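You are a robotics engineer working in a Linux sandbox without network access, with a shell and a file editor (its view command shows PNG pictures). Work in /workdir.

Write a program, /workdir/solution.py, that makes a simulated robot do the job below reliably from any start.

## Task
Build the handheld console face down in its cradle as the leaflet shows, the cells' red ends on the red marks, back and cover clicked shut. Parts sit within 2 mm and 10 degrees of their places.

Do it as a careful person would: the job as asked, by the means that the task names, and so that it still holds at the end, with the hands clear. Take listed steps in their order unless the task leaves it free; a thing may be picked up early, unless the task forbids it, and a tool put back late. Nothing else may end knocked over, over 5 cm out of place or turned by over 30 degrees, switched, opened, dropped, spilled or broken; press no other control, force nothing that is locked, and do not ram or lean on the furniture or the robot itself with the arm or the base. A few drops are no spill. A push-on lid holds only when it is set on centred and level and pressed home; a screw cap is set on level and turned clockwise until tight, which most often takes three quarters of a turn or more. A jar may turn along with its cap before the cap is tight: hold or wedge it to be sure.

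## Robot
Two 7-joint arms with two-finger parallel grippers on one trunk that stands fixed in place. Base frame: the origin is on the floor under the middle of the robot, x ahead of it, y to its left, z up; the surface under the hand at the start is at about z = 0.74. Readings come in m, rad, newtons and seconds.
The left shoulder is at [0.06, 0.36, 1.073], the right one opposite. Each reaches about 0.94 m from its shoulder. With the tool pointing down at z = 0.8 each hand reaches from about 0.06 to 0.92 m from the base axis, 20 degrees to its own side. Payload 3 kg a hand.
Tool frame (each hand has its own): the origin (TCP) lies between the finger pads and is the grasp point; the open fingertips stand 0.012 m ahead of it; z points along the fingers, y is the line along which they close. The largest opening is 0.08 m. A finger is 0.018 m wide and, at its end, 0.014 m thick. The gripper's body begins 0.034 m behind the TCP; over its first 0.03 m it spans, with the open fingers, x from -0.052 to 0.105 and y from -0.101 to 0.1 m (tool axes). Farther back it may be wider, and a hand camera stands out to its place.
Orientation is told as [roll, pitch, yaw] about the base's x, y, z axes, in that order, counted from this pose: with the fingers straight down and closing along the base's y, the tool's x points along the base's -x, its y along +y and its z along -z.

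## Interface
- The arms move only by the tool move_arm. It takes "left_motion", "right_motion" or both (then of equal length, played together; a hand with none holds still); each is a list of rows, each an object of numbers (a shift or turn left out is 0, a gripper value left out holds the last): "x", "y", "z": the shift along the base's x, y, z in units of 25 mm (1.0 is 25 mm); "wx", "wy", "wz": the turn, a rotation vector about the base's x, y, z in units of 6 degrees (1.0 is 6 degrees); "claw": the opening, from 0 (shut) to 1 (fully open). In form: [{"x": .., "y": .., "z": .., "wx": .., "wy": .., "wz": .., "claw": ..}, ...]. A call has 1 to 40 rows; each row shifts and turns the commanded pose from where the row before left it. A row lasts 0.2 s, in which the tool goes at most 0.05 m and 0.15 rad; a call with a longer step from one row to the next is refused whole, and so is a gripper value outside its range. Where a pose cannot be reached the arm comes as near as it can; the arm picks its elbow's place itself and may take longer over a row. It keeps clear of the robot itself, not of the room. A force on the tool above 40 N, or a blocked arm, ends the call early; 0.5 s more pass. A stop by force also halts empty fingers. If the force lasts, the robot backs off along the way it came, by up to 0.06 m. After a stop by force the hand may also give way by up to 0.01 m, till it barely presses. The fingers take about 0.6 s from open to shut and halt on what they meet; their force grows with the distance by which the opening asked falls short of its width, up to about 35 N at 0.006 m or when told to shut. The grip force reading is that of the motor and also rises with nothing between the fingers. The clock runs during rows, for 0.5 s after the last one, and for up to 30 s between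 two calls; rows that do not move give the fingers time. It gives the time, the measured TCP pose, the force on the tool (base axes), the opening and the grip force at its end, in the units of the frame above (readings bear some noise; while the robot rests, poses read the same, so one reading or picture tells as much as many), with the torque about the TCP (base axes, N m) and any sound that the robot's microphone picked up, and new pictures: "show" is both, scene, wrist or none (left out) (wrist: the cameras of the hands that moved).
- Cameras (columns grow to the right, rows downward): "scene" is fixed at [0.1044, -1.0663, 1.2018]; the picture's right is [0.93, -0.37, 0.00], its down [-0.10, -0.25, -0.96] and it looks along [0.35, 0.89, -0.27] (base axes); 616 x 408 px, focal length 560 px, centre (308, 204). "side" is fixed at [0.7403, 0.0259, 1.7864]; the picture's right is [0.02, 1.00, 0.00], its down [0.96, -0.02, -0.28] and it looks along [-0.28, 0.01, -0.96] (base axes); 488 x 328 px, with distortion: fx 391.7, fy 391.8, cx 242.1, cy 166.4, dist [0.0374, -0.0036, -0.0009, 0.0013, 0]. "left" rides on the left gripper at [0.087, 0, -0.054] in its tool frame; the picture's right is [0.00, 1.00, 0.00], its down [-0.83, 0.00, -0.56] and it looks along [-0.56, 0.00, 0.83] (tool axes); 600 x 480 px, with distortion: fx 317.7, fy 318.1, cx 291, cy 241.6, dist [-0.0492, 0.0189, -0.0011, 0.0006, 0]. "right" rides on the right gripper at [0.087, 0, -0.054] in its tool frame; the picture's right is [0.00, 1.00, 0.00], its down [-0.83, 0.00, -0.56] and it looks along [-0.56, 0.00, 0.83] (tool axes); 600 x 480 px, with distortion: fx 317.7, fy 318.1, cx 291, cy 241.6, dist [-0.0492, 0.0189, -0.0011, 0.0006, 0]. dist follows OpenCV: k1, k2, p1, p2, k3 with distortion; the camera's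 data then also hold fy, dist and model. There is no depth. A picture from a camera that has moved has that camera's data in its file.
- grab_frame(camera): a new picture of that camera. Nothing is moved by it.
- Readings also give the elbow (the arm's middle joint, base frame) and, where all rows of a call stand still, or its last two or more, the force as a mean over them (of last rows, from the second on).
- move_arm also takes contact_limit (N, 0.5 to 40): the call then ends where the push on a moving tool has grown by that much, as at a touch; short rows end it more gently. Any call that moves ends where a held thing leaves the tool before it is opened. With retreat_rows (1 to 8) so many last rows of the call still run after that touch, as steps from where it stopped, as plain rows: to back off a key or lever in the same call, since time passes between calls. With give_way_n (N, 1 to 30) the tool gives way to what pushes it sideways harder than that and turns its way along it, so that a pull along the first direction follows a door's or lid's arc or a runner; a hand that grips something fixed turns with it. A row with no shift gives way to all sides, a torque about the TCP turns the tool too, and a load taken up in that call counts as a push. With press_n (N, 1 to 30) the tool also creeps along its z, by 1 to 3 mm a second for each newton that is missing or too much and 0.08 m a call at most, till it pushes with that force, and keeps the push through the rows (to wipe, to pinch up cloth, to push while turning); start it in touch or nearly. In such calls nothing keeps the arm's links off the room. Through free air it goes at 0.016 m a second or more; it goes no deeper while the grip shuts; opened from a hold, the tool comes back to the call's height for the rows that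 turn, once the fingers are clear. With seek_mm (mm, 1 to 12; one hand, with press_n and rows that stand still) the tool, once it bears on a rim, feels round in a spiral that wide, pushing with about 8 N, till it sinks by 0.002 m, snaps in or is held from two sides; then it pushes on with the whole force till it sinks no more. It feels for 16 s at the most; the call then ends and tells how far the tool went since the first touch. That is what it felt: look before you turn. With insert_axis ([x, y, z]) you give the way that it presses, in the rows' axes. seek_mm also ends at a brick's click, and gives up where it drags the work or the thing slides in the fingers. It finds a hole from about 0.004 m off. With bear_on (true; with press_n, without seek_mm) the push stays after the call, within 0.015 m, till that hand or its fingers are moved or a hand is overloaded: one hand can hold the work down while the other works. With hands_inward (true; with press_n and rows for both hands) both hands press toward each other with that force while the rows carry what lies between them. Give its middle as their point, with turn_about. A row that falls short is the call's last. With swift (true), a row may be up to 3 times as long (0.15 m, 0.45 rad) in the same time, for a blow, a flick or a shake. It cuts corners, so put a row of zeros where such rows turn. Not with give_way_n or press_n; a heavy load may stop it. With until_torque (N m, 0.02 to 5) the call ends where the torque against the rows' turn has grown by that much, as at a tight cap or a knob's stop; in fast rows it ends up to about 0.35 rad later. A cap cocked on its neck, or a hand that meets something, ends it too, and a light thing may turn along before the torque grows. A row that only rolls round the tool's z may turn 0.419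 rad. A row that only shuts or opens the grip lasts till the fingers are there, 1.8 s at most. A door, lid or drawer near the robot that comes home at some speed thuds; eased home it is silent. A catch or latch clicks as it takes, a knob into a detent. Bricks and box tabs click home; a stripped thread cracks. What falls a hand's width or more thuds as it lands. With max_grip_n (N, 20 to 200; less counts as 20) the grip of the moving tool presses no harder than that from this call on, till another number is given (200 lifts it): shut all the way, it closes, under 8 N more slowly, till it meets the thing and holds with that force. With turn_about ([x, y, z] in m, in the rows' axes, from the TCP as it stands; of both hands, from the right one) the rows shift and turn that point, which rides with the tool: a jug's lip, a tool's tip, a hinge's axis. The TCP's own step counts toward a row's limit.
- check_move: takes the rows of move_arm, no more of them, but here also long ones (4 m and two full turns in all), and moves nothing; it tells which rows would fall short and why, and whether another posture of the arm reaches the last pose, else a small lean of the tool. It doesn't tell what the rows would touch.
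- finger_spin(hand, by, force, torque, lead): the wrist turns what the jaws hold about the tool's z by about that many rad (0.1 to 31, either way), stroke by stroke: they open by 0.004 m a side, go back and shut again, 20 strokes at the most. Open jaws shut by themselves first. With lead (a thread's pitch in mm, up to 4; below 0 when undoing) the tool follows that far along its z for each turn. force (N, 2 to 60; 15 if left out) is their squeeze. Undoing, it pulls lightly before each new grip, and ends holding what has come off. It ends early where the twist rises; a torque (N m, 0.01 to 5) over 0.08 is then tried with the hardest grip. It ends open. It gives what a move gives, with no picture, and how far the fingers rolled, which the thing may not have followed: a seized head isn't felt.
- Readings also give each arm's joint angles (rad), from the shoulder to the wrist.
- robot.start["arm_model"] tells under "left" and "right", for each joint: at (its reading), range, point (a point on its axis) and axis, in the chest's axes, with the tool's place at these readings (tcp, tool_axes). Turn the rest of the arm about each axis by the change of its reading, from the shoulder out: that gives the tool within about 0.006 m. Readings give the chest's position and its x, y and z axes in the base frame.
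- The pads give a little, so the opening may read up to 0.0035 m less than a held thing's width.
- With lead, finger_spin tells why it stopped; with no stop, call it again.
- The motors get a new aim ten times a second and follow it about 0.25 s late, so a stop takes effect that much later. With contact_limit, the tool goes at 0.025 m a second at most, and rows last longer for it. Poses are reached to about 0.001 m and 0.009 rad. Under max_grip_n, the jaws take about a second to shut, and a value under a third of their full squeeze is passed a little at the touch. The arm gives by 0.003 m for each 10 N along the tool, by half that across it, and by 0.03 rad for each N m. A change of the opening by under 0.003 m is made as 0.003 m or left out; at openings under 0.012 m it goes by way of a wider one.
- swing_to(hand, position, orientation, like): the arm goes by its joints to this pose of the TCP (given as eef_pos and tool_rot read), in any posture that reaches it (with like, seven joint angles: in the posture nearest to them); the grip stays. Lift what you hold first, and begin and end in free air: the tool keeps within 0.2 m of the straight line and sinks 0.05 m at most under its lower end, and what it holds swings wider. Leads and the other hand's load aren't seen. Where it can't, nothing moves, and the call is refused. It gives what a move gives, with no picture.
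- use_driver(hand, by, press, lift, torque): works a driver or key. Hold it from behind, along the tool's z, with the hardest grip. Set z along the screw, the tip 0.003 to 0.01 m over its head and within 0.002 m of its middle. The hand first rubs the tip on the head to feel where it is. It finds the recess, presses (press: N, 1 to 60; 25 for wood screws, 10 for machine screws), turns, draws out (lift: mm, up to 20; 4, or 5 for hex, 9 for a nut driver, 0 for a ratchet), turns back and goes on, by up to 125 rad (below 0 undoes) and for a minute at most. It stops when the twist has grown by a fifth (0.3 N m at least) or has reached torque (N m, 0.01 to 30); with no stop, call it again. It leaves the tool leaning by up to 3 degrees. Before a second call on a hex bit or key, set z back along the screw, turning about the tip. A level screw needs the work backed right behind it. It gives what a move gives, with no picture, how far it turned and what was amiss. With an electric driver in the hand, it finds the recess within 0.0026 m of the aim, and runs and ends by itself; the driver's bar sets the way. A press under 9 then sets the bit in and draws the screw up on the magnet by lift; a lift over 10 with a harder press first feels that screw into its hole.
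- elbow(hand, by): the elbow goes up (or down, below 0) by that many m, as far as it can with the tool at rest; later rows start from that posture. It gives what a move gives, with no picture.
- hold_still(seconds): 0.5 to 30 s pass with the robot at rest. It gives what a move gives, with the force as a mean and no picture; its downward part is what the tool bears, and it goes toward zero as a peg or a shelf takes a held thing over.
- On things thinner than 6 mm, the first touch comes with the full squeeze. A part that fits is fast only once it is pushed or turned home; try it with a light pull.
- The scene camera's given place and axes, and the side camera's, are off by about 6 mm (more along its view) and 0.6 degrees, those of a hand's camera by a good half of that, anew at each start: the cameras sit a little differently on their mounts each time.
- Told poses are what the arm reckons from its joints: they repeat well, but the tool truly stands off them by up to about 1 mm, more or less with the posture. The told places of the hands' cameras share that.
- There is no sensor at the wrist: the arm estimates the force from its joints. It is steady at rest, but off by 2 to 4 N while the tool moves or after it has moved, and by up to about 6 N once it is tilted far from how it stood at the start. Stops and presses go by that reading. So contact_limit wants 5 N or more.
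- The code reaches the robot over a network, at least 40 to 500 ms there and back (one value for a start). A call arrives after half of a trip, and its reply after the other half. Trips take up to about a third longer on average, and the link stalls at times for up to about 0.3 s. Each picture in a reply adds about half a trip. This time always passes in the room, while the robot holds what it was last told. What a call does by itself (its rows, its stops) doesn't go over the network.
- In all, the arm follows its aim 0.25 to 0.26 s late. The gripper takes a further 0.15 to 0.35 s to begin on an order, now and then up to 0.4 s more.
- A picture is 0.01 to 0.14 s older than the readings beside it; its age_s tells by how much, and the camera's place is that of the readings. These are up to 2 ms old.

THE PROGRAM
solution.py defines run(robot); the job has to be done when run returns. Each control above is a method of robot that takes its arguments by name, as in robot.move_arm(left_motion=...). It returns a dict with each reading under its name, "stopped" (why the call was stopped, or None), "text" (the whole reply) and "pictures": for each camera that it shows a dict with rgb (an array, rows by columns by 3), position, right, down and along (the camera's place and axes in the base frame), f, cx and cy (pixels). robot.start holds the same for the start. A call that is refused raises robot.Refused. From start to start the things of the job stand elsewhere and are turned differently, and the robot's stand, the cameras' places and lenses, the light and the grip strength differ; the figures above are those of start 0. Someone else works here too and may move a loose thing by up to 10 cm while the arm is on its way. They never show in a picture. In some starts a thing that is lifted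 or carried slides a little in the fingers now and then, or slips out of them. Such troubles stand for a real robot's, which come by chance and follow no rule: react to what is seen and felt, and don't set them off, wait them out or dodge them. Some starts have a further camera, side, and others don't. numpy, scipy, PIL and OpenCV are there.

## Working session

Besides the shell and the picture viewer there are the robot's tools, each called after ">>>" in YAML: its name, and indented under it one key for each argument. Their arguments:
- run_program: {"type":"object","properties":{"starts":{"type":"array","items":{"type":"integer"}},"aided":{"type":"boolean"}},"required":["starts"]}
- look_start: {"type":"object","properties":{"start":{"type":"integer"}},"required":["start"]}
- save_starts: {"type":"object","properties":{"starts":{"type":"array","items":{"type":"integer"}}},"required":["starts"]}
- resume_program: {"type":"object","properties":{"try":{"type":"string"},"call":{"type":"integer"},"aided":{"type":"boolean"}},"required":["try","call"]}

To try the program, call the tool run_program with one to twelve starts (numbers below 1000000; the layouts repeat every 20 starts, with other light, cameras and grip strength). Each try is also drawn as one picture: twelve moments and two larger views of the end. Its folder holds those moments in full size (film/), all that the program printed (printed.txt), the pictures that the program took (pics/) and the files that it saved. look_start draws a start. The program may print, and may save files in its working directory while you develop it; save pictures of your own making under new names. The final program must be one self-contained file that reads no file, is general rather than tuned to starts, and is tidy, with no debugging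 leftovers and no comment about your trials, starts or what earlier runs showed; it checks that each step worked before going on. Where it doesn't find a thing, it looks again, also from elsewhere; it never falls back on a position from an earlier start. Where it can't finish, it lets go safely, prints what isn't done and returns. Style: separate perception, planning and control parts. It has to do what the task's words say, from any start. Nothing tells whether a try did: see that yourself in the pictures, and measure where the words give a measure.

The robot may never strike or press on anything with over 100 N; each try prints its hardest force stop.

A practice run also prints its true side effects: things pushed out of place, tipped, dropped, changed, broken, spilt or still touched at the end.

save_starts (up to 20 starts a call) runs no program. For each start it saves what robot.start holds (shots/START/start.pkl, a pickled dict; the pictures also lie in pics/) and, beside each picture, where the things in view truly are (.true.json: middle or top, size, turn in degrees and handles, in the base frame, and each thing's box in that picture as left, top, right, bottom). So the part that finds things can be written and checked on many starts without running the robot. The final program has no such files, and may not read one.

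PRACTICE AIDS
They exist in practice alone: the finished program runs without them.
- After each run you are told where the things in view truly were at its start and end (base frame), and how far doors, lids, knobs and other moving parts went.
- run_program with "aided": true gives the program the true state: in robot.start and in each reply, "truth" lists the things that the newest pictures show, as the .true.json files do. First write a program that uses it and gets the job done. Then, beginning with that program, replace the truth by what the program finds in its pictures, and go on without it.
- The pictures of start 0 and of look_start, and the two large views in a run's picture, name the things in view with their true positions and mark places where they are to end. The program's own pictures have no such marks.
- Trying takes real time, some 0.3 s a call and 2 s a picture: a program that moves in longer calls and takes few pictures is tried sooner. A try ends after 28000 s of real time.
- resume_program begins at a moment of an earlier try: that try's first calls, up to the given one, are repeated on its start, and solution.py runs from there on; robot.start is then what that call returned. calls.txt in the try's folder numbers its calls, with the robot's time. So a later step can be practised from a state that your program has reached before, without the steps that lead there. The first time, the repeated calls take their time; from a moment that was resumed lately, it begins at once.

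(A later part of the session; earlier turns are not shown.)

```bash
cd /workdir && wc -l src/*.py && cat src/a_geom.py
```

```text
  209 src/a_geom.py
  149 src/b_models.py
   27 src/c_hand.py
  226 src/d_vision.py
   30 src/dev_kit.py
  134 src/dev_view.py
  255 src/e_find.py
  284 src/f_plan.py
   88 src/g_control.py
 1402 total
from collections import namedtuple
from copy import copy
from functools import cached_property, lru_cache
from itertools import islice, product

import cv2
import numpy as np
from scipy.spatial import ConvexHull
from scipy.spatial.transform import Rotation

# ======================================================================
# Geometry. Lengths are in mm, angles in degrees, poses are 4 x 4 matrices.
# ======================================================================

EX, EY, EZ = np.eye(3)


def unit(v):
    return v / np.linalg.norm(v, axis=-1, keepdims=True)


def frame(position=(0, 0, 0), axes=np.eye(3)):
    pose = np.eye(4)
    pose[:3, :3], pose[:3, 3] = axes, position
    return pose


def turn(axis, degrees):
    return frame(axes=Rotation.from_rotvec(np.radians(degrees) * np.asarray(axis, float)).as_matrix())


def level(x, y, z, yaw=0.0):
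    return frame((x, y, z)) @ turn(EZ, yaw)


def inverse(pose):
    return frame(-pose[:3, :3].T @ pose[:3, 3], pose[:3, :3].T)


def carry(pose, points):
    return np.asarray(points, float) @ pose[:3, :3].T + pose[:3, 3]


def shifted(pose, by):
    return frame(pose[:3, 3] + by, pose[:3, :3])


def nudged(pose, twist):
    """The pose shifted by twist[:3] and turned about its own origin by twist[3:] (rad)."""
    return frame(pose[:3, 3] + twist[:3], Rotation.from_rotvec(twist[3:]).as_matrix() @ pose[:3, :3])


def twist_between(a, b):
    return np.r_[b[:3, 3] - a[:3, 3], Rotation.from_matrix(b[:3, :3] @ a[:3, :3].T).as_rotvec()]


def gap_between(a, b):
    """Distance and angle from one pose to another."""
    twist = twist_between(a, b)
    return np.linalg.norm(twist[:3]), np.degrees(np.linalg.norm(twist[3:]))


def yaw_of(pose):
    return np.degrees(np.arctan2(pose[1, 0] - pose[0, 1], pose[0, 0] + pose[1, 1]))


def tilt_of(pose):
    return np.degrees(np.arccos(np.clip(pose[2, 2], -1, 1)))


def wrap(degrees):
    return (degrees + 180) % 360 - 180


class Solid:
    """A box, or a cylinder round its z. Its role is 'body', 'hole' or 'print'."""

    def __init__(self, pose, half, is_round=False, role='body'):
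        self.pose, self.half, self.is_round, self.role = pose, np.array(half, float), is_round, role

    def moved(self, pose):
        return Solid(pose @ self.pose, self.half, self.is_round, self.role)

    def distance(self, points):
        """Signed distance of points from the surface, below zero inside."""
        p = (points - self.pose[:3, 3]) @ self.pose[:3, :3]
        if self.is_round:
            q = np.stack([np.hypot(p[..., 0], p[..., 1]) - self.half[0], abs(p[..., 2]) - self.half[2]], -1)
        else:
            q = abs(p) - self.half
        return np.linalg.norm(np.maximum(q, 0), axis=-1) + np.minimum(q.max(-1), 0)

    def pierce(self, starts, rays, margin):
        """How far along each ray it enters and leaves the solid, grown by the margin."""
        starts = (starts - self.pose[:3, 3]) @ self.pose[:3, :3]
        rays = rays @ self.pose[:3, :3] + 1e-7
        half = self.half + margin
        a, b = (-half - starts) / rays, (half - starts) / rays
        enter, leave = np.minimum(a, b).max(-1), np.maximum(a, b).min(-1)
        if self.is_round:
            starts, rays = starts[..., :2], rays[..., :2]
            square = (rays ** 2).sum(-1)
            middle = -(rays * starts).sum(-1) / square
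            root = np.sqrt(np.maximum(middle ** 2 - ((starts ** 2).sum(-1) - half[0] ** 2) / square, 0))
            enter, leave = np.maximum(enter, middle - root), np.minimum(leave, middle + root)
        return enter, leave

    def hides(self, points, eye, margin=-0.08):
        """Which of the points have this solid between themselves and the eye."""
        enter, leave = self.pierce(eye, points - eye, margin)
        return (enter < leave) & (enter < 1) & (leave > 0)

    def edges(self, step):
        """Points along the edges, each with the normals of the two faces that meet there."""
        rows = []
        ends = (-1, 1) if self.role == 'body' else (1,)
        if self.is_round:
            count = max(12, int(2 * np.pi * self.half[0] / step))
            angle = np.arange(count) * 2 * np.pi / count
            out = np.c_[np.cos(angle), np.sin(angle), 0 * angle]
            for s in ends:
                rows.append(np.stack([out * self.half[0] + s * self.half[2] * EZ, out, 0 * out + s * EZ], 1))
        else:
            axes = np.eye(3)
            for i, j, k in ((0, 1, 2), (1, 0, 2), (2, 0, 1))[:3 if self.role == 'body' else 2]:
                count = max(1, int(round(2 * self.half[i] / step)))
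                line = ((np.arange(count) + 0.5) * 2 / count - 1)[:, None] * self.half[i] * axes[i]
                for sj in (-1, 1):
                    for sk in ends if k == 2 else (-1, 1):
                        a, b = sj * axes[j], sk * axes[k]
                        rows.append(np.stack([line + (a + b) * self.half, 0 * line + a, 0 * line + b], 1))
        rows = np.concatenate(rows) @ self.pose[:3, :3].T
        return rows[:, 0] + self.pose[:3, 3], rows[:, 1], rows[:, 2]

    def limbs(self, eye, step):
        """The two outline lines of a cylinder's side, as points and tangents."""
        e = (eye - self.pose[:3, 3]) @ self.pose[:3, :3]
        spread = np.arccos(min(1.0, self.half[0] / max(np.hypot(e[0], e[1]), 1e-6)))
        count = max(1, int(round(2 * self.half[2] / step)))
        line = ((np.arange(count) + 0.5) * 2 / count - 1)[:, None] * self.half[2] * EZ
        angles = np.arctan2(e[1], e[0]) + np.array([-spread, spread])
        points = np.concatenate([line + self.half[0] * np.array([np.cos(a), np.sin(a), 0]) for a in angles])
        return carry(self.pose, points), np.tile(self.pose[:3, 2], (len(points), 1))

    def skin(self, step):
        """Points spread over the surface."""
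        grid = np.stack(np.meshgrid(*[np.linspace(-h, h, int(2 * h / step) + 2) for h in self.half]), -1)
        points = grid.reshape(-1, 3)
        points = points[(abs(points) > self.half - 1e-6).any(1)]
        if self.is_round:
            points[:, :2] *= (abs(points[:, :2]).max(1) / (np.hypot(*points[:, :2].T) + 1e-9))[:, None]
        return carry(self.pose, points)


def box(x, y, z, role='body'):
    """A box from its ranges; a single number r stands for (-r, r)."""
    low, high = np.array([sorted(r) if np.ndim(r) else (-r, r) for r in (x, y, z)], float).T
    return Solid(frame((low + high) / 2), (high - low) / 2, role=role)


def disc(x, y, radius, z, role='body'):
    return Solid(frame((x, y, (z[0] + z[1]) / 2)), (radius, radius, abs(z[1] - z[0]) / 2), True, role)


def rounded_block(x, y, height, radius):
    """The solids of a block whose upper and upright edges are rounded."""
    x, y, z = x - radius, y - radius, height - radius
    solids = [box(x + radius, y, (0, z)), box(x, y + radius, (0, z)), box(x, y, (0, height))]
    for s in (-1, 1):
        solids += [disc(s * x, -z, radius, (-y, y)).moved(turn(EX, -90)), disc(-z, s * y, radius, (-x, x)).moved(turn(EY, 90)),
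                   disc(s * x, y, radius, (0, z)), disc(s * x, -y, radius, (0, z))]
    return solids


class Shape:
    """A rigid thing made of solids, with the points on its edges that a camera can follow."""

    def __init__(self, solids, step=1.0):
        self.solids, self.step = solids, step
        self.bodies = [s for s in solids if s.role == 'body']
        points, tangents = [], []
        for solid in solids:
            p, a, b = solid.edges(step)
            filled = sum(self.contains(p + 0.1 * (i * a + j * b)).astype(int) for i in (-1, 1) for j in (-1, 1))
            real = filled == 2 if solid.role == 'print' else filled % 2 == 1
            points.append(p[real])
            tangents.append(np.cross(a, b)[real])
        self.points, self.tangents = np.concatenate(points), np.concatenate(tangents)
        self.skin = np.concatenate([s.skin(2 * step) for s in self.bodies])
        self.hull = self.skin[ConvexHull(self.skin).vertices]
        self.radius = np.linalg.norm(self.hull - (self.hull.min(0) + self.hull.max(0)) / 2, axis=1).max()

    def contains(self, points):
        inside = np.any([s.distance(points) < 0 for s in self.bodies], 0)
        for solid in self.solids:
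            if solid.role == 'hole':
                inside &= solid.distance(points) > 0
        return inside

    def placed(self, pose):
        return [s.moved(pose) for s in self.bodies]

    def seen_edges(self, eye):
        """The edge points and tangents that an eye (in the shape's axes) sees."""
        limbs = [s.limbs(eye, self.step) for s in self.bodies if s.is_round]
        points = np.concatenate([self.points] + [p for p, _ in limbs])
        tangents = np.concatenate([self.tangents] + [t for _, t in limbs])
        seen = ~np.any([s.hides(points, eye) for s in self.bodies], 0)
        return points[seen], tangents[seen]
```

```bash
cd /workdir && cat src/b_models.py src/c_hand.py
```

```text
from a_geom import *

# ======================================================================
# The kit and its bench. Each part is drawn as it lies in the finished console,
# with its origin in the middle of its underside; x points to the shoulder keys.
# Seats and fixtures are told from the middle of the front shell's underside.
# ======================================================================

SIDES = (-1, 1)
TABLE, BOARD = -20.0, -6.0
PROJECT_BOARD = box((-185, 125), 360, (TABLE, BOARD))
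LEAFLET = box((0, 200), 210, (0, 330)).moved(frame((124, 0, TABLE)) @ turn(EY, 30.3))
BEYOND_TABLE = box((-3000, -248), 3000, (TABLE, TABLE + 1))
CRADLE = ([box((40.5 * s, 51.3 * s), 14, (BOARD, 8.6)) for s in SIDES]
          + [box(14, (80.8 * s, 91.3 * s), (BOARD, 8.6)) for s in SIDES])
FIXTURES = [box(1500, 1500, (TABLE - 20, TABLE)), PROJECT_BOARD, LEAFLET] + CRADLE


def front_shell_solids():
    solids = [box(40, 80, (0, 2.5)), box((-12, 28), 29, (0, 2.5), 'print'),
              box((-40, -37.5), 80, (0, 13.5)), box((37.5, 40), 40.5, (0, 13.5)),
              box((-12, 20), (-70, -38), (0, 6)), box((-10.5, 19.5), (38, 70), (0, 6)), box((-33, -21), 17, (0, 6)),
              box((-7.9, 15.9), (-58.4, -49.6), (-1, 6), 'hole'), box((-0.4, 8.4), (-65.9, -42.1), (-1, 6), 'hole'),
              disc(-2, 46, 5.3, (-1, 6), 'hole'), disc(11, 62, 5.3, (-1, 6), 'hole'),
              disc(-24.5, 55, 11.5, (0, 6)), disc(-24.5, 55, 9.4, (2.5, 6), 'hole')]
    for s in SIDES:
        solids += [box(40, (77.5 * s, 80 * s), (0, 13.5)), box((37.5, 40), (67.5 * s, 80 * s), (0, 13.5)),
                   box((-29.9, -24.1), (3.1 * s, 12.9 * s), (-1, 6), 'hole'), disc(25.6, 70 * s, 2.55, (0, 13.5)),
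                   box((-12, 28), (31.4 * s, 33.3 * s), (0, 6)), box((-16.4, -14.4), (20 * s, 30 * s), (0, 6)),
                   box((30.4, 32.5), (20 * s, 30 * s), (0, 6)), box((31.3, 33.5), (44 * s, 64 * s), (0, 8)),
                   box((34.3, 36.9), (20 * s, 34 * s), (0, 16.8)), box((-36.9, -34.3), (20 * s, 34 * s), (0, 16.8)),
                   box(8, (74.3 * s, 76.9 * s), (0, 16.8))]
    for y in (30, -60):
        solids += [disc(-25, y, 4, (0, 13.5)), disc(-25, y, 2, (0, 20))]
    for x, y in ((-6.5, 64), (15.5, 44), (-8.5, -41.5), (16.5, -66.5)):
        solids += [disc(x, y, 2.7, (0, 8.2)), disc(x, y, 1.5, (0, 12.6))]
    return solids


FRONT_SHELL = Shape(front_shell_solids(), 1.5)
SHELL_OUTLINE = Shape(FRONT_SHELL.solids[:3] + [box(40, (77.5 * s, 80 * s), (0, 13.5)) for s in SIDES], 2)


def back_shell_solids():
    solids = rounded_block(40, 80, 12, 3.2) + [box((25.2, 34.8), 29.8, (0, 12), 'print'), box(1, 22, (0, 18.5))]
    for s in SIDES:
        solids += [box(18.8, (27.2 * s, 29 * s), (0, 22)), box((-4 * s, -14 * s), (12 * s, 24 * s), (0, 12), 'print')]
        solids += [box((17 * t, 18.8 * t), (10 * s, 29 * s), (0, 22)) for t in SIDES]
    return solids


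def pad_solids(holes, domes):
    return ([box(16.5, 17, (0, 2))] + [disc(x, y, 1.9, (-1, 2), 'hole') for x, y in holes]
            + [disc(x, y, 3.3, (0, 4)) for x, y in domes] + [disc(x, y, 1.9, (0, 4), 'print') for x, y in domes])


class Hold:
    """Two opposite faces of a part that the fingers can pinch.

    The faces lie `width` apart round `middle`; `half` is their half length and half height. The angles are those of
    the closing line from the part's y; without any, it runs along the part's z. The fingertips overlap the faces by
    `bites` (least, most), and may graze what the part lies on by `graze`.
    """

    def __init__(self, width, middle, half, angles, bites, slides=(0,), graze=0.0):
        self.width, self.half, self.slides, self.graze = width, np.array(half), slides, graze
        self.from_above = angles is not None
        self.angles = [angle + flip for angle in (angles if self.from_above else [0]) for flip in (0, 180)]
        self.base = frame(middle) @ turn(EX, 0 if self.from_above else 90)
        self.bite, self.extra = bites[0], bites[1] - bites[0]


class Part:
    """A part of the kit. `ways` are its turns that look and fit alike; `colours` tells the least share of each."""

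    def __init__(self, name, colours, solids, seat, ways, holds, marks=()):
        self.name, self.colours, self.seat, self.ways, self.holds, self.marks = name, colours, seat, ways, holds, marks
        self.shape = Shape(solids, 0.8 if max(s.half.max() for s in solids) < 20 else 1.5)
        low, high = self.shape.hull.min(0), self.shape.hull.max(0)
        self.size = np.r_[high[:2] - low[:2], high[2]]
        self.middle = self.size[2] / 2 * EZ
        self.skin = np.r_[self.shape.skin, self.shape.hull[self.shape.hull[:, 2] < low[2] + 0.01] * (1, 1, 0)]
        self.steadiness = 1.0 if self.size[:2].min() > 30 else 0.1

    def upright(self, pose):
        """The same lie of the part, told in the way that leans least."""
        return max((pose @ way for way in self.ways), key=lambda p: round(p[2, 2], 6))


def turns(count, axis=EZ, height=0.0):
    return np.array([frame(height * EZ) @ turn(axis, 360 * k / count) @ frame(-height * EZ) for k in range(count)])


ROUND = turns(24)
ALL_ANGLES = np.arange(0, 180, 7.5)


def kit():
    """The parts in the leaflet's order. The small ones are drawn without the chamfer at their foot."""
    key = [disc(0, 0, 6.55, (8.2, 10)), disc(0, 0, 4.4, (0.5, 8.2))]
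    cross = [disc(0, 0, 14, (8, 10)), box(11.3, 3.85, (1.2, 8)), box(3.85, 11.3, (1.2, 8))]
    shoulder = [box((-4.5, -1.7), 15.35, (1, 10)), box((-1.7, 4.5), 13, (1, 10)),
                box((-2.2, -1.2), 13, (-5, -1), 'print').moved(turn(EX, 180))]
    strip = [box(4.55, 16.05, (8.7, 10)), box(2.5, (3.45, 12.5), (1, 8.7)), box(2.5, (-12.5, -3.45), (1, 8.7))]
    speaker = [disc(0, 0, 9, (0.5, 3)), disc(0, 0, 6.9, (3, 8))]
    screen = [box(22.1, 31.1, (0.4, 5.5)), box((5.1, 22.1), 11, (0, 5.5), 'print')]
    teal = pad_solids([(-11, 10), (11, -10)], [(6.5, 8), (-6.5, -8)])
    purple = pad_solids([(-12.5, 12.5), (12.5, -12.5)], [(8, 0), (-8, 0), (0, 8), (0, -8)])
    circuit = [box(31, 72, (0, 1.6)), box((5.4, 18.9), 27.8, (0, 8.6)),
               disc(-25, 30, 2.4, (-1, 1.6), 'hole'), disc(-25, -60, 2.4, (-1, 1.6), 'hole')]
    cell = [s.moved(frame((0, 0, 7)) @ turn(EX, -90))
            for s in (disc(0, 0, 6.8, (-25, 23.8)), disc(0, 0, 2.5, (23.8, 25)), disc(0, 0, 6.8, (-25, 11), 'print'))]

    dark, yellow, banded = dict(black=0.3, grey=0), dict(yellow=0.3, orange=0), dict(black=0.3, red=0.06, grey=0)
    red_end = [('red', (0, 17, 7))]
    by_flange = [Hold(13, (0, 0, 9), (1, 1), ALL_ANGLES, (2.4, 6)), Hold(10, (0, 0, 5), (3.5, 3.5), None, (3, 6))]
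    by_sides = [Hold(9, (0, 0, 5), (13, 5), [90], (3, 6)), Hold(31, (-3, 0, 5), (1.5, 5), [0], (4, 8)),
                Hold(26, (1.4, 0, 5), (3.1, 5), [0], (3, 5)), Hold(10, (0, 0, 5), (4.5, 13), None, (3.5, 7))]
    by_edges = [Hold(33, (0, 0, 1), (17, 1), [90], (2.4, 3.2), (0, -4, 4, -8, 8), 1.6),
                Hold(34, (0, 0, 1), (16.5, 1), [0], (2.4, 3.2), (0, -4, 4, -8, 8), 1.6)]
    by_ends = [Hold(50, (0, 0, 7), (2.5, 2.5), [0], (4, 5.5))]
    return [
        Part('blue key', dict(blue=0.3), key, level(-2, 46, -2), ROUND, by_flange),
        Part('red key', dict(red=0.3), key, level(11, 62, -2), ROUND, by_flange),
        Part('cross key', dark, cross, level(4, -54, -2), turns(4),
             [Hold(28, (0, 0, 9), (1, 1), ALL_ANGLES, (2.4, 6)), Hold(10, (0, 0, 5), (7, 7), None, (6, 10))]),
        Part('left shoulder key', dark, shoulder, level(38.5, 54, 2.5), turns(1), by_sides),
        Part('right shoulder key', dark, shoulder, level(38.5, -54, 2.5), turns(1), by_sides),
        Part('start key strip', dict(white=0.3, grey=0), strip, level(-27, 0, -2.5), turns(2),
             [Hold(9, (0, 0, 9.25), (16, 0.75), [90], (2.4, 6)),
              Hold(32, (0, 0, 9.25), (4.5, 0.75), [0], (2.4, 6), (0, -5, 5)),
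              Hold(10, (0, 0, 5), (2.5, 12.5), None, (3, 5))]),
        Part('loudspeaker', dict(black=0.1, grey=0, white=0), speaker, level(-24.5, 55, 2.5), ROUND,
             [Hold(13.8, (0, 0, 5.5), (1, 2.5), ALL_ANGLES, (2.4, 4.2)),
              Hold(18, (0, 0, 1.5), (1, 1.5), ALL_ANGLES, (2.2, 8)), Hold(8, (0, 0, 4), (5.5, 5.5), None, (4, 8))]),
        Part('screen', dict(orange=0.04, tan=0, grey=0, white=0), screen, level(8, 0, 2.5), turns(1),
             [Hold(62, (0, 0, 2.75), (22, 2.75), [0], (2.6, 4.5), (0, -4.5, 4.5)),
              Hold(44, (0, 0, 2.75), (31, 2.75), [90], (2.6, 4.5))]),
        Part('teal pad', dict(teal=0.3), teal, level(4.5, 54, 8.2), turns(2), by_edges),
        Part('purple pad', dict(purple=0.3), purple, level(4, -54, 8.2), turns(2), by_edges),
        Part('circuit board', dict(green=0.3), circuit, level(0, 0, 13.5), turns(1),
             [Hold(13.5, (12.15, 0, 5.1), (27.8, 3.5), [90], (4, 6)),
              Hold(55.6, (12.15, 0, 5.1), (6.75, 3.5), [0], (4, 6))]),
        Part('back shell', yellow, back_shell_solids(), level(0, 0, 13.5), turns(1),
             [Hold(58, (0, 0, 17), (18, 5), [0], (6.5, 8.5))]),
        Part('near cell', banded, cell, level(-9, 0, 25.5), turns(72, EY, 7), by_ends, red_end),
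        Part('far cell', banded, cell, level(9, 0, 25.5, 180), turns(72, EY, 7), by_ends, red_end),
        Part('cover', yellow, rounded_block(22, 32, 18, 2.5), level(0, 0, 25.5), turns(2),
             [Hold(44, (0, 0, 9), (32, 9), [90], (10, 13)), Hold(64, (0, 0, 9), (22, 9), [0], (10, 13))])]
from b_models import *

# ======================================================================
# The hand, in the tool's axes.
# ======================================================================

DOWN = np.diag([-1.0, 1.0, -1.0, 1.0])
TIP = 12.2
FINGER_HALF, FINGER_THICK, FULL_OPENING = 8.75, 14.5, 80.0
LENS = frame((87, 0, -54)) @ turn(EY, -34.2) @ turn(EZ, 90)
PALM = [box(32, 101, (-100, -34)), box((-52, -32), 13, (-80, -40)), box((32, 99), 25, (-85, -47)),
        box((32, 108), 25, (-85, -62)), disc(0, 0, 65, (-160, -100)), disc(0, 0, 110, (-260, -175))]


def hand_pose(position, yaw=0.0, pitch=0.0):
    """Fingers down; at no yaw the camera is on the robot's side, and pitch raises it."""
    return frame(position) @ turn(EZ, yaw) @ turn(EY, pitch) @ DOWN


def fingertips(inner, outer=None):
    """The room that the fingertips take while they go from one opening to another."""
    outer = inner if outer is None else outer
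    return [box(FINGER_HALF, (s * inner / 2, s * (outer / 2 + FINGER_THICK)), (-5.6, TIP)) for s in SIDES]


def shanks(opening):
    return [box(10.5, (s * (opening / 2 + 8), s * (opening / 2 + 27)), (-34, -5.6)) for s in SIDES]
```

```bash
cd /workdir && cat src/d_vision.py
```

```text
from c_hand import *

# ======================================================================
# Perception: fitting a shape's edges to pictures.
# ======================================================================

FAINT = 0.06


def sample(image, pixels, method=cv2.INTER_LINEAR):
    """The image's values at an array of pixel places, rows by columns by 2."""
    return cv2.remap(image, np.float32(pixels), None, method)


# The rays on which materials lie in log(R/G), log(B/G), with the board's mat as the origin.
PALETTE = dict(mat=[(-0.05, 0), (0.01, 0)], table=[(-0.25, -0.1), (-0.5, -0.14), (-2.5, -0.19)],
               grey=[(0.13, -0.06), (0.2, -0.13)], teal=[(-0.65, -0.07), (-2.5, -0.05)],
               blue=[(-0.02, 0.3), (-0.2, 0.5), (-1, 0.8)], purple=[(0.36, 0.25), (0.9, 1.1)],
               red=[(0.6, -0.1), (2.5, -0.35)], yellow=[(0.37, -0.68), (0.55, -2.5)], tan=[(0.33, -0.3), (0.44, -0.52)],
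               orange=[(0.56, -0.45), (0.8, -1.4)], green=[(-0.08, -0.27), (-1.3, -0.9)])
COLOURS = list(PALETTE) + ['black', 'white']


@lru_cache(maxsize=None)
def palette_chart():
    """The nearest material for each chroma, in steps of 0.01 from -2.5."""
    chart = np.zeros((len(PALETTE), 501, 501), np.uint8)
    for layer, ray in zip(chart, PALETTE.values()):
        cv2.polylines(layer, [np.int32(np.rint(np.array(ray) * 100 + 250))], False, 1)
    return np.argmin([cv2.distanceTransform(1 - layer, cv2.DIST_L2, 5) for layer in chart], 0).astype(np.uint8)


def share(labels, colours):
    return np.isin(labels, [COLOURS.index(name) for name in colours]).mean()


class View:
    """A picture from a hand's camera, with the hand as it stood."""

    def __init__(self, picture, hand, opening, mount, mat_colour):
        self.rgb, self.mat_colour = np.asarray(picture['rgb']), mat_colour
        self.smooth = cv2.GaussianBlur(self.rgb.astype(np.float32), (0, 0), 0.7)
        self.hand, self.opening, self.pose = hand, opening, hand @ mount
        self.focal = np.array([picture['f'], picture.get('fy', picture['f'])])
        self.centre = np.array([picture['cx'], picture['cy']])
        self.distortion = np.array(picture.get('dist', np.zeros(5)), float)

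    @property
    def eye(self):
        return self.pose[:3, 3]

    @property
    def fingers(self):
        return [s.moved(self.hand) for s in fingertips(self.opening) + shanks(self.opening)]

    def project(self, points):
        p = (points - self.eye) @ self.pose[:3, :3]
        flat = np.clip(p[..., :2] / np.maximum(p[..., 2:], 1.0), -2, 2)
        x, y = flat[..., 0], flat[..., 1]
        k1, k2, p1, p2, k3 = self.distortion
        r = x * x + y * y
        bent = [x * k + 2 * p1 * x * y + p2 * (r + 2 * x * x), y * k + 2 * p2 * x * y + p1 * (r + 2 * y * y)]
        return np.stack(bent, -1) * self.focal + self.centre

    def rays(self, pixels):
        flat = (np.atleast_2d(pixels) - self.centre) / self.focal
        flat = cv2.undistortPoints(flat[:, None], np.eye(3), self.distortion)[:, 0]
        return unit(np.c_[flat, np.ones(len(flat))] @ self.pose[:3, :3].T)

    def on_level(self, pixels, z):
        rays = self.rays(pixels)
        return self.eye + rays * ((z - self.eye[2]) / np.minimum(rays[:, 2:], -0.05))

    def shows(self, pixels, margin=3):
        return ((pixels > margin) & (pixels < np.array(self.rgb.shape[1::-1]) - 1 - margin)).all(-1)

    def edges_of(self, shape, pose, blockers=()):
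        """The shape's edge points and tangents (its own axes) that nothing hides from this camera."""
        points, tangents = shape.seen_edges(carry(inverse(pose), self.eye))
        placed = carry(pose, points)
        seen = self.shows(self.project(placed))
        for solid, margin in [(s, 0.3) for s in self.fingers] + [(s, -0.05) for s in blockers]:
            seen &= ~solid.hides(placed, self.eye, margin)
        return points[seen], tangents[seen]

    @cached_property
    def ray_grid(self):
        """The rays of every third pixel."""
        rows, columns = np.mgrid[1:self.rgb.shape[0]:3, 1:self.rgb.shape[1]:3]
        return self.rays(np.c_[columns.ravel(), rows.ravel()]).reshape(*rows.shape, 3)

    def covered(self, solids, margin, floor):
        """The pixels on which these solids, grown by the margin, lie in front of a floor at this height."""
        ends = self.eye + self.ray_grid * ((floor - self.eye[2]) / np.minimum(self.ray_grid[..., 2:], -0.05))
        mask = np.any([solid.hides(ends, self.eye, margin) for solid in solids], 0)
        return cv2.resize(np.float32(mask), self.rgb.shape[1::-1]) > 0.5

    @cached_property
    def labels(self):
        """Each pixel's place in COLOURS. Black and white are told by the light on the bench round about."""
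        image = (cv2.GaussianBlur(self.smooth, (0, 0), 0.7) + 2) / self.mat_colour
        a, b = (np.clip(np.rint(np.log(image[..., k] / image[..., 1]) * 100 + 250), 0, 500).astype(int) for k in (0, 2))
        labels = palette_chart()[b, a]
        mat, table, grey = (labels == COLOURS.index(name) for name in ('mat', 'table', 'grey'))
        light, bench = image[..., 1] / np.where(table, 0.7, 1).astype(np.float32), np.float32(mat | table)
        shade = light / (cv2.blur(light * bench, (75, 75)) + 0.01) * (cv2.blur(bench, (75, 75)) + 0.01)
        labels[(mat | table) & (shade < 0.5) | grey & (shade < 0.72)] = COLOURS.index('black')
        labels[grey & (shade > 1.02)] = COLOURS.index('white')
        return labels

    def coloured(self, colours):
        return np.isin(self.labels, [COLOURS.index(name) for name in colours])

    @cached_property
    def ridges(self):
        """The picture's edges as ridges of one height and width, each with its direction as a doubled angle."""
        image = cv2.GaussianBlur(self.smooth, (0, 0), 0.5)
        scale = 1 / (image.mean(2, keepdims=True) + 25)
        gy, gx = (np.gradient(image, axis=k) * scale for k in (0, 1))
        doubled = np.stack([(gx * gx - gy * gy).sum(2), (2 * gx * gy).sum(2)], -1)
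        power, angle = np.linalg.norm(doubled, axis=2), np.arctan2(doubled[..., 1], doubled[..., 0]) / 2
        across, places = np.stack([np.cos(angle), np.sin(angle)], -1), np.indices(power.shape)[::-1].transpose(1, 2, 0)
        crest = (power >= sample(power, places + across)) & (power > sample(power, places - across))
        return 2.2 * cv2.GaussianBlur(doubled * (crest / (power + FAINT ** 2))[..., None].astype(np.float32), (0, 0), 0.9)

    def support(self, points, tangents):
        """How well an edge in the picture bears out each edge point (poses by points), from about 0 to 1."""
        pixels = self.project(points)
        x, y = np.moveaxis(unit(self.project(points + 0.1 * tangents) - pixels + 1e-12), -1, 0)
        return (sample(self.ridges, pixels) * np.stack([y * y - x * x, -2 * x * y], -1)).sum(-1)

    def find_edges(self, points, tangents, reach):
        """Looks across each edge point for the picture's edge, up to reach pixels away.

        Gives its offset in pixels, its weight, and the pixels by which the point crosses the edge per mm.
        """
        pixels = self.project(points)
        along = unit(self.project(points + 0.1 * tangents) - pixels + 1e-12)
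        across = np.c_[-along[:, 1], along[:, 0]]
        steps = np.arange(-reach - 1, reach + 1.01, 0.5)
        line = pixels[:, None] + steps[:, None] * across[:, None]
        profile = np.mean([sample(self.smooth, line + k * along[:, None], cv2.INTER_CUBIC) for k in (-1, 0, 1)], 0)
        slope = np.linalg.norm(profile[:, 2:] - profile[:, :-2], axis=2) / (profile.mean((1, 2))[:, None] + 25)
        before, here, after, steps = slope[:, :-2], slope[:, 1:-1], slope[:, 2:], steps[2:-2]
        score = ((here >= before) & (here > after)) * np.sqrt(abs(here)) * np.exp(-0.5 * (steps / (0.6 * reach)) ** 2)
        best = np.arange(len(points)), score.argmax(1)
        before, here, after = before[best], here[best], after[best]
        offset = steps[best[1]] + 0.25 * np.clip((before - after) / np.minimum(before - 2 * here + after, -1e-6), -1, 1)
        found = (score[best] > 0) & self.shows(pixels, reach + 2)
        weight = found * here ** 2 / (here ** 2 + FAINT ** 2) / (1 + (offset / (0.3 * reach)) ** 2) ** 2
        gradient = np.stack([((self.project(points + 0.05 * e) - pixels) * across).sum(1) / 0.05 for e in np.eye(3)], 1)
        return offset, weight, gradient


def stiffness(spread, axes=np.eye(3)):
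    """The weight of a belief in a pose, from its spread in mm and degrees along the given axes."""
    both = np.kron(np.eye(2), axes)
    return both @ np.diag((np.array(spread, float) * np.repeat([1, np.pi / 180], 3)) ** -2) @ both.T


def supports(views, shape, poses, blockers=()):
    """How well the pictures' edges bear out each of some poses that lie close together."""
    poses = np.array(poses)
    found = [np.zeros((len(poses), 1))]
    for view in views:
        points, tangents = view.edges_of(shape, poses[len(poses) // 2], blockers)
        if len(points):
            axes = poses[:, :3, :3].transpose(0, 2, 1)
            found.append(view.support(points @ axes + poses[:, None, :3, 3], tangents @ axes))
    return np.concatenate(found, 1).mean(1)


def scan(views, shape, pose, directions, reach, step, blockers=()):
    """The best of the poses that are shifted from this one along the directions, and its support."""
    run = np.arange(-int(reach / step), int(reach / step) + 1) * step
    poses = [shifted(pose, np.dot(amounts, directions)) for amounts in product(run, repeat=len(directions))]
    scores = supports(views, shape, poses, blockers)
    return poses[scores.argmax()], scores.max()


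def fit(views, shape, pose, belief, reaches=(4, 3, 2, 2), blockers=(), believed=None):
    """The pose near the given one at which the shape's edges lie on the pictures', and its support."""
    believed = pose if believed is None else believed
    for turn_number, reach in enumerate(reaches):
        if turn_number % 2 == 0:
            edges = [(view, *view.edges_of(shape, pose, blockers)) for view in views]
        normal, pull = belief.copy(), belief @ twist_between(pose, believed)
        for view, points, tangents in edges:
            if len(points):
                points = carry(pose, points)
                offset, weight, gradient = view.find_edges(points, tangents @ pose[:3, :3].T, reach)
                rows = np.c_[gradient, np.cross(points - pose[:3, 3], gradient)]
                normal += rows.T @ (rows * weight[:, None])
                pull += rows.T @ (weight * offset)
        pose = nudged(pose, np.linalg.solve(normal, pull))
    return pose, supports(views, shape, [pose], blockers)[0]


def calibrate(views, shape, pose, mount, reaches, height_spread=30.0):
    """Fits the level shape's pose and the camera's mount together; each view may be off a little by itself."""
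    slop = np.array([twist_between(view.hand @ mount, view.pose) for view in views])
    for reach in reaches:
        normal = np.zeros((12 + slop.size,) * 2)
        pull = np.zeros(len(normal))
        normal[:6, :6] = stiffness((30, 30, height_spread, 0.002, 0.002, 30))
        normal[6:12, 6:12] = stiffness((5, 5, 5, 1, 1, 1))
        normal[12:, 12:] = np.kron(np.eye(len(views)), stiffness((0.15, 0.15, 0.15, 0.02, 0.02, 0.02)))
        pull[12:] = -normal[12:, 12:] @ slop.ravel()
        for i, view in enumerate(views):
            view.pose = nudged(view.hand @ mount, slop[i])
            points, tangents = view.edges_of(shape, pose)
            points = carry(pose, points)
            offset, weight, gradient = view.find_edges(points, tangents @ pose[:3, :3].T, reach)
            by_camera = -np.c_[gradient, np.cross(points - view.eye, gradient)]
            rows = np.zeros((len(points), len(normal)))
            rows[:, :6] = np.c_[gradient, np.cross(points - pose[:3, 3], gradient)]
            rows[:, 6:12] = by_camera @ np.kron(np.eye(2), view.hand[:3, :3])
            rows[:, 12 + 6 * i:18 + 6 * i] = by_camera
            normal += 0.3 * rows.T @ (rows * weight[:, None])
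            pull += 0.3 * rows.T @ (weight * offset)
        change = np.linalg.solve(normal, pull)
        pose, mount, slop = nudged(pose, change[:6]), nudged(mount, change[6:12]), slop + change[12:].reshape(-1, 6)
    for view in views:
        view.pose = view.hand @ mount
    return pose, mount
```

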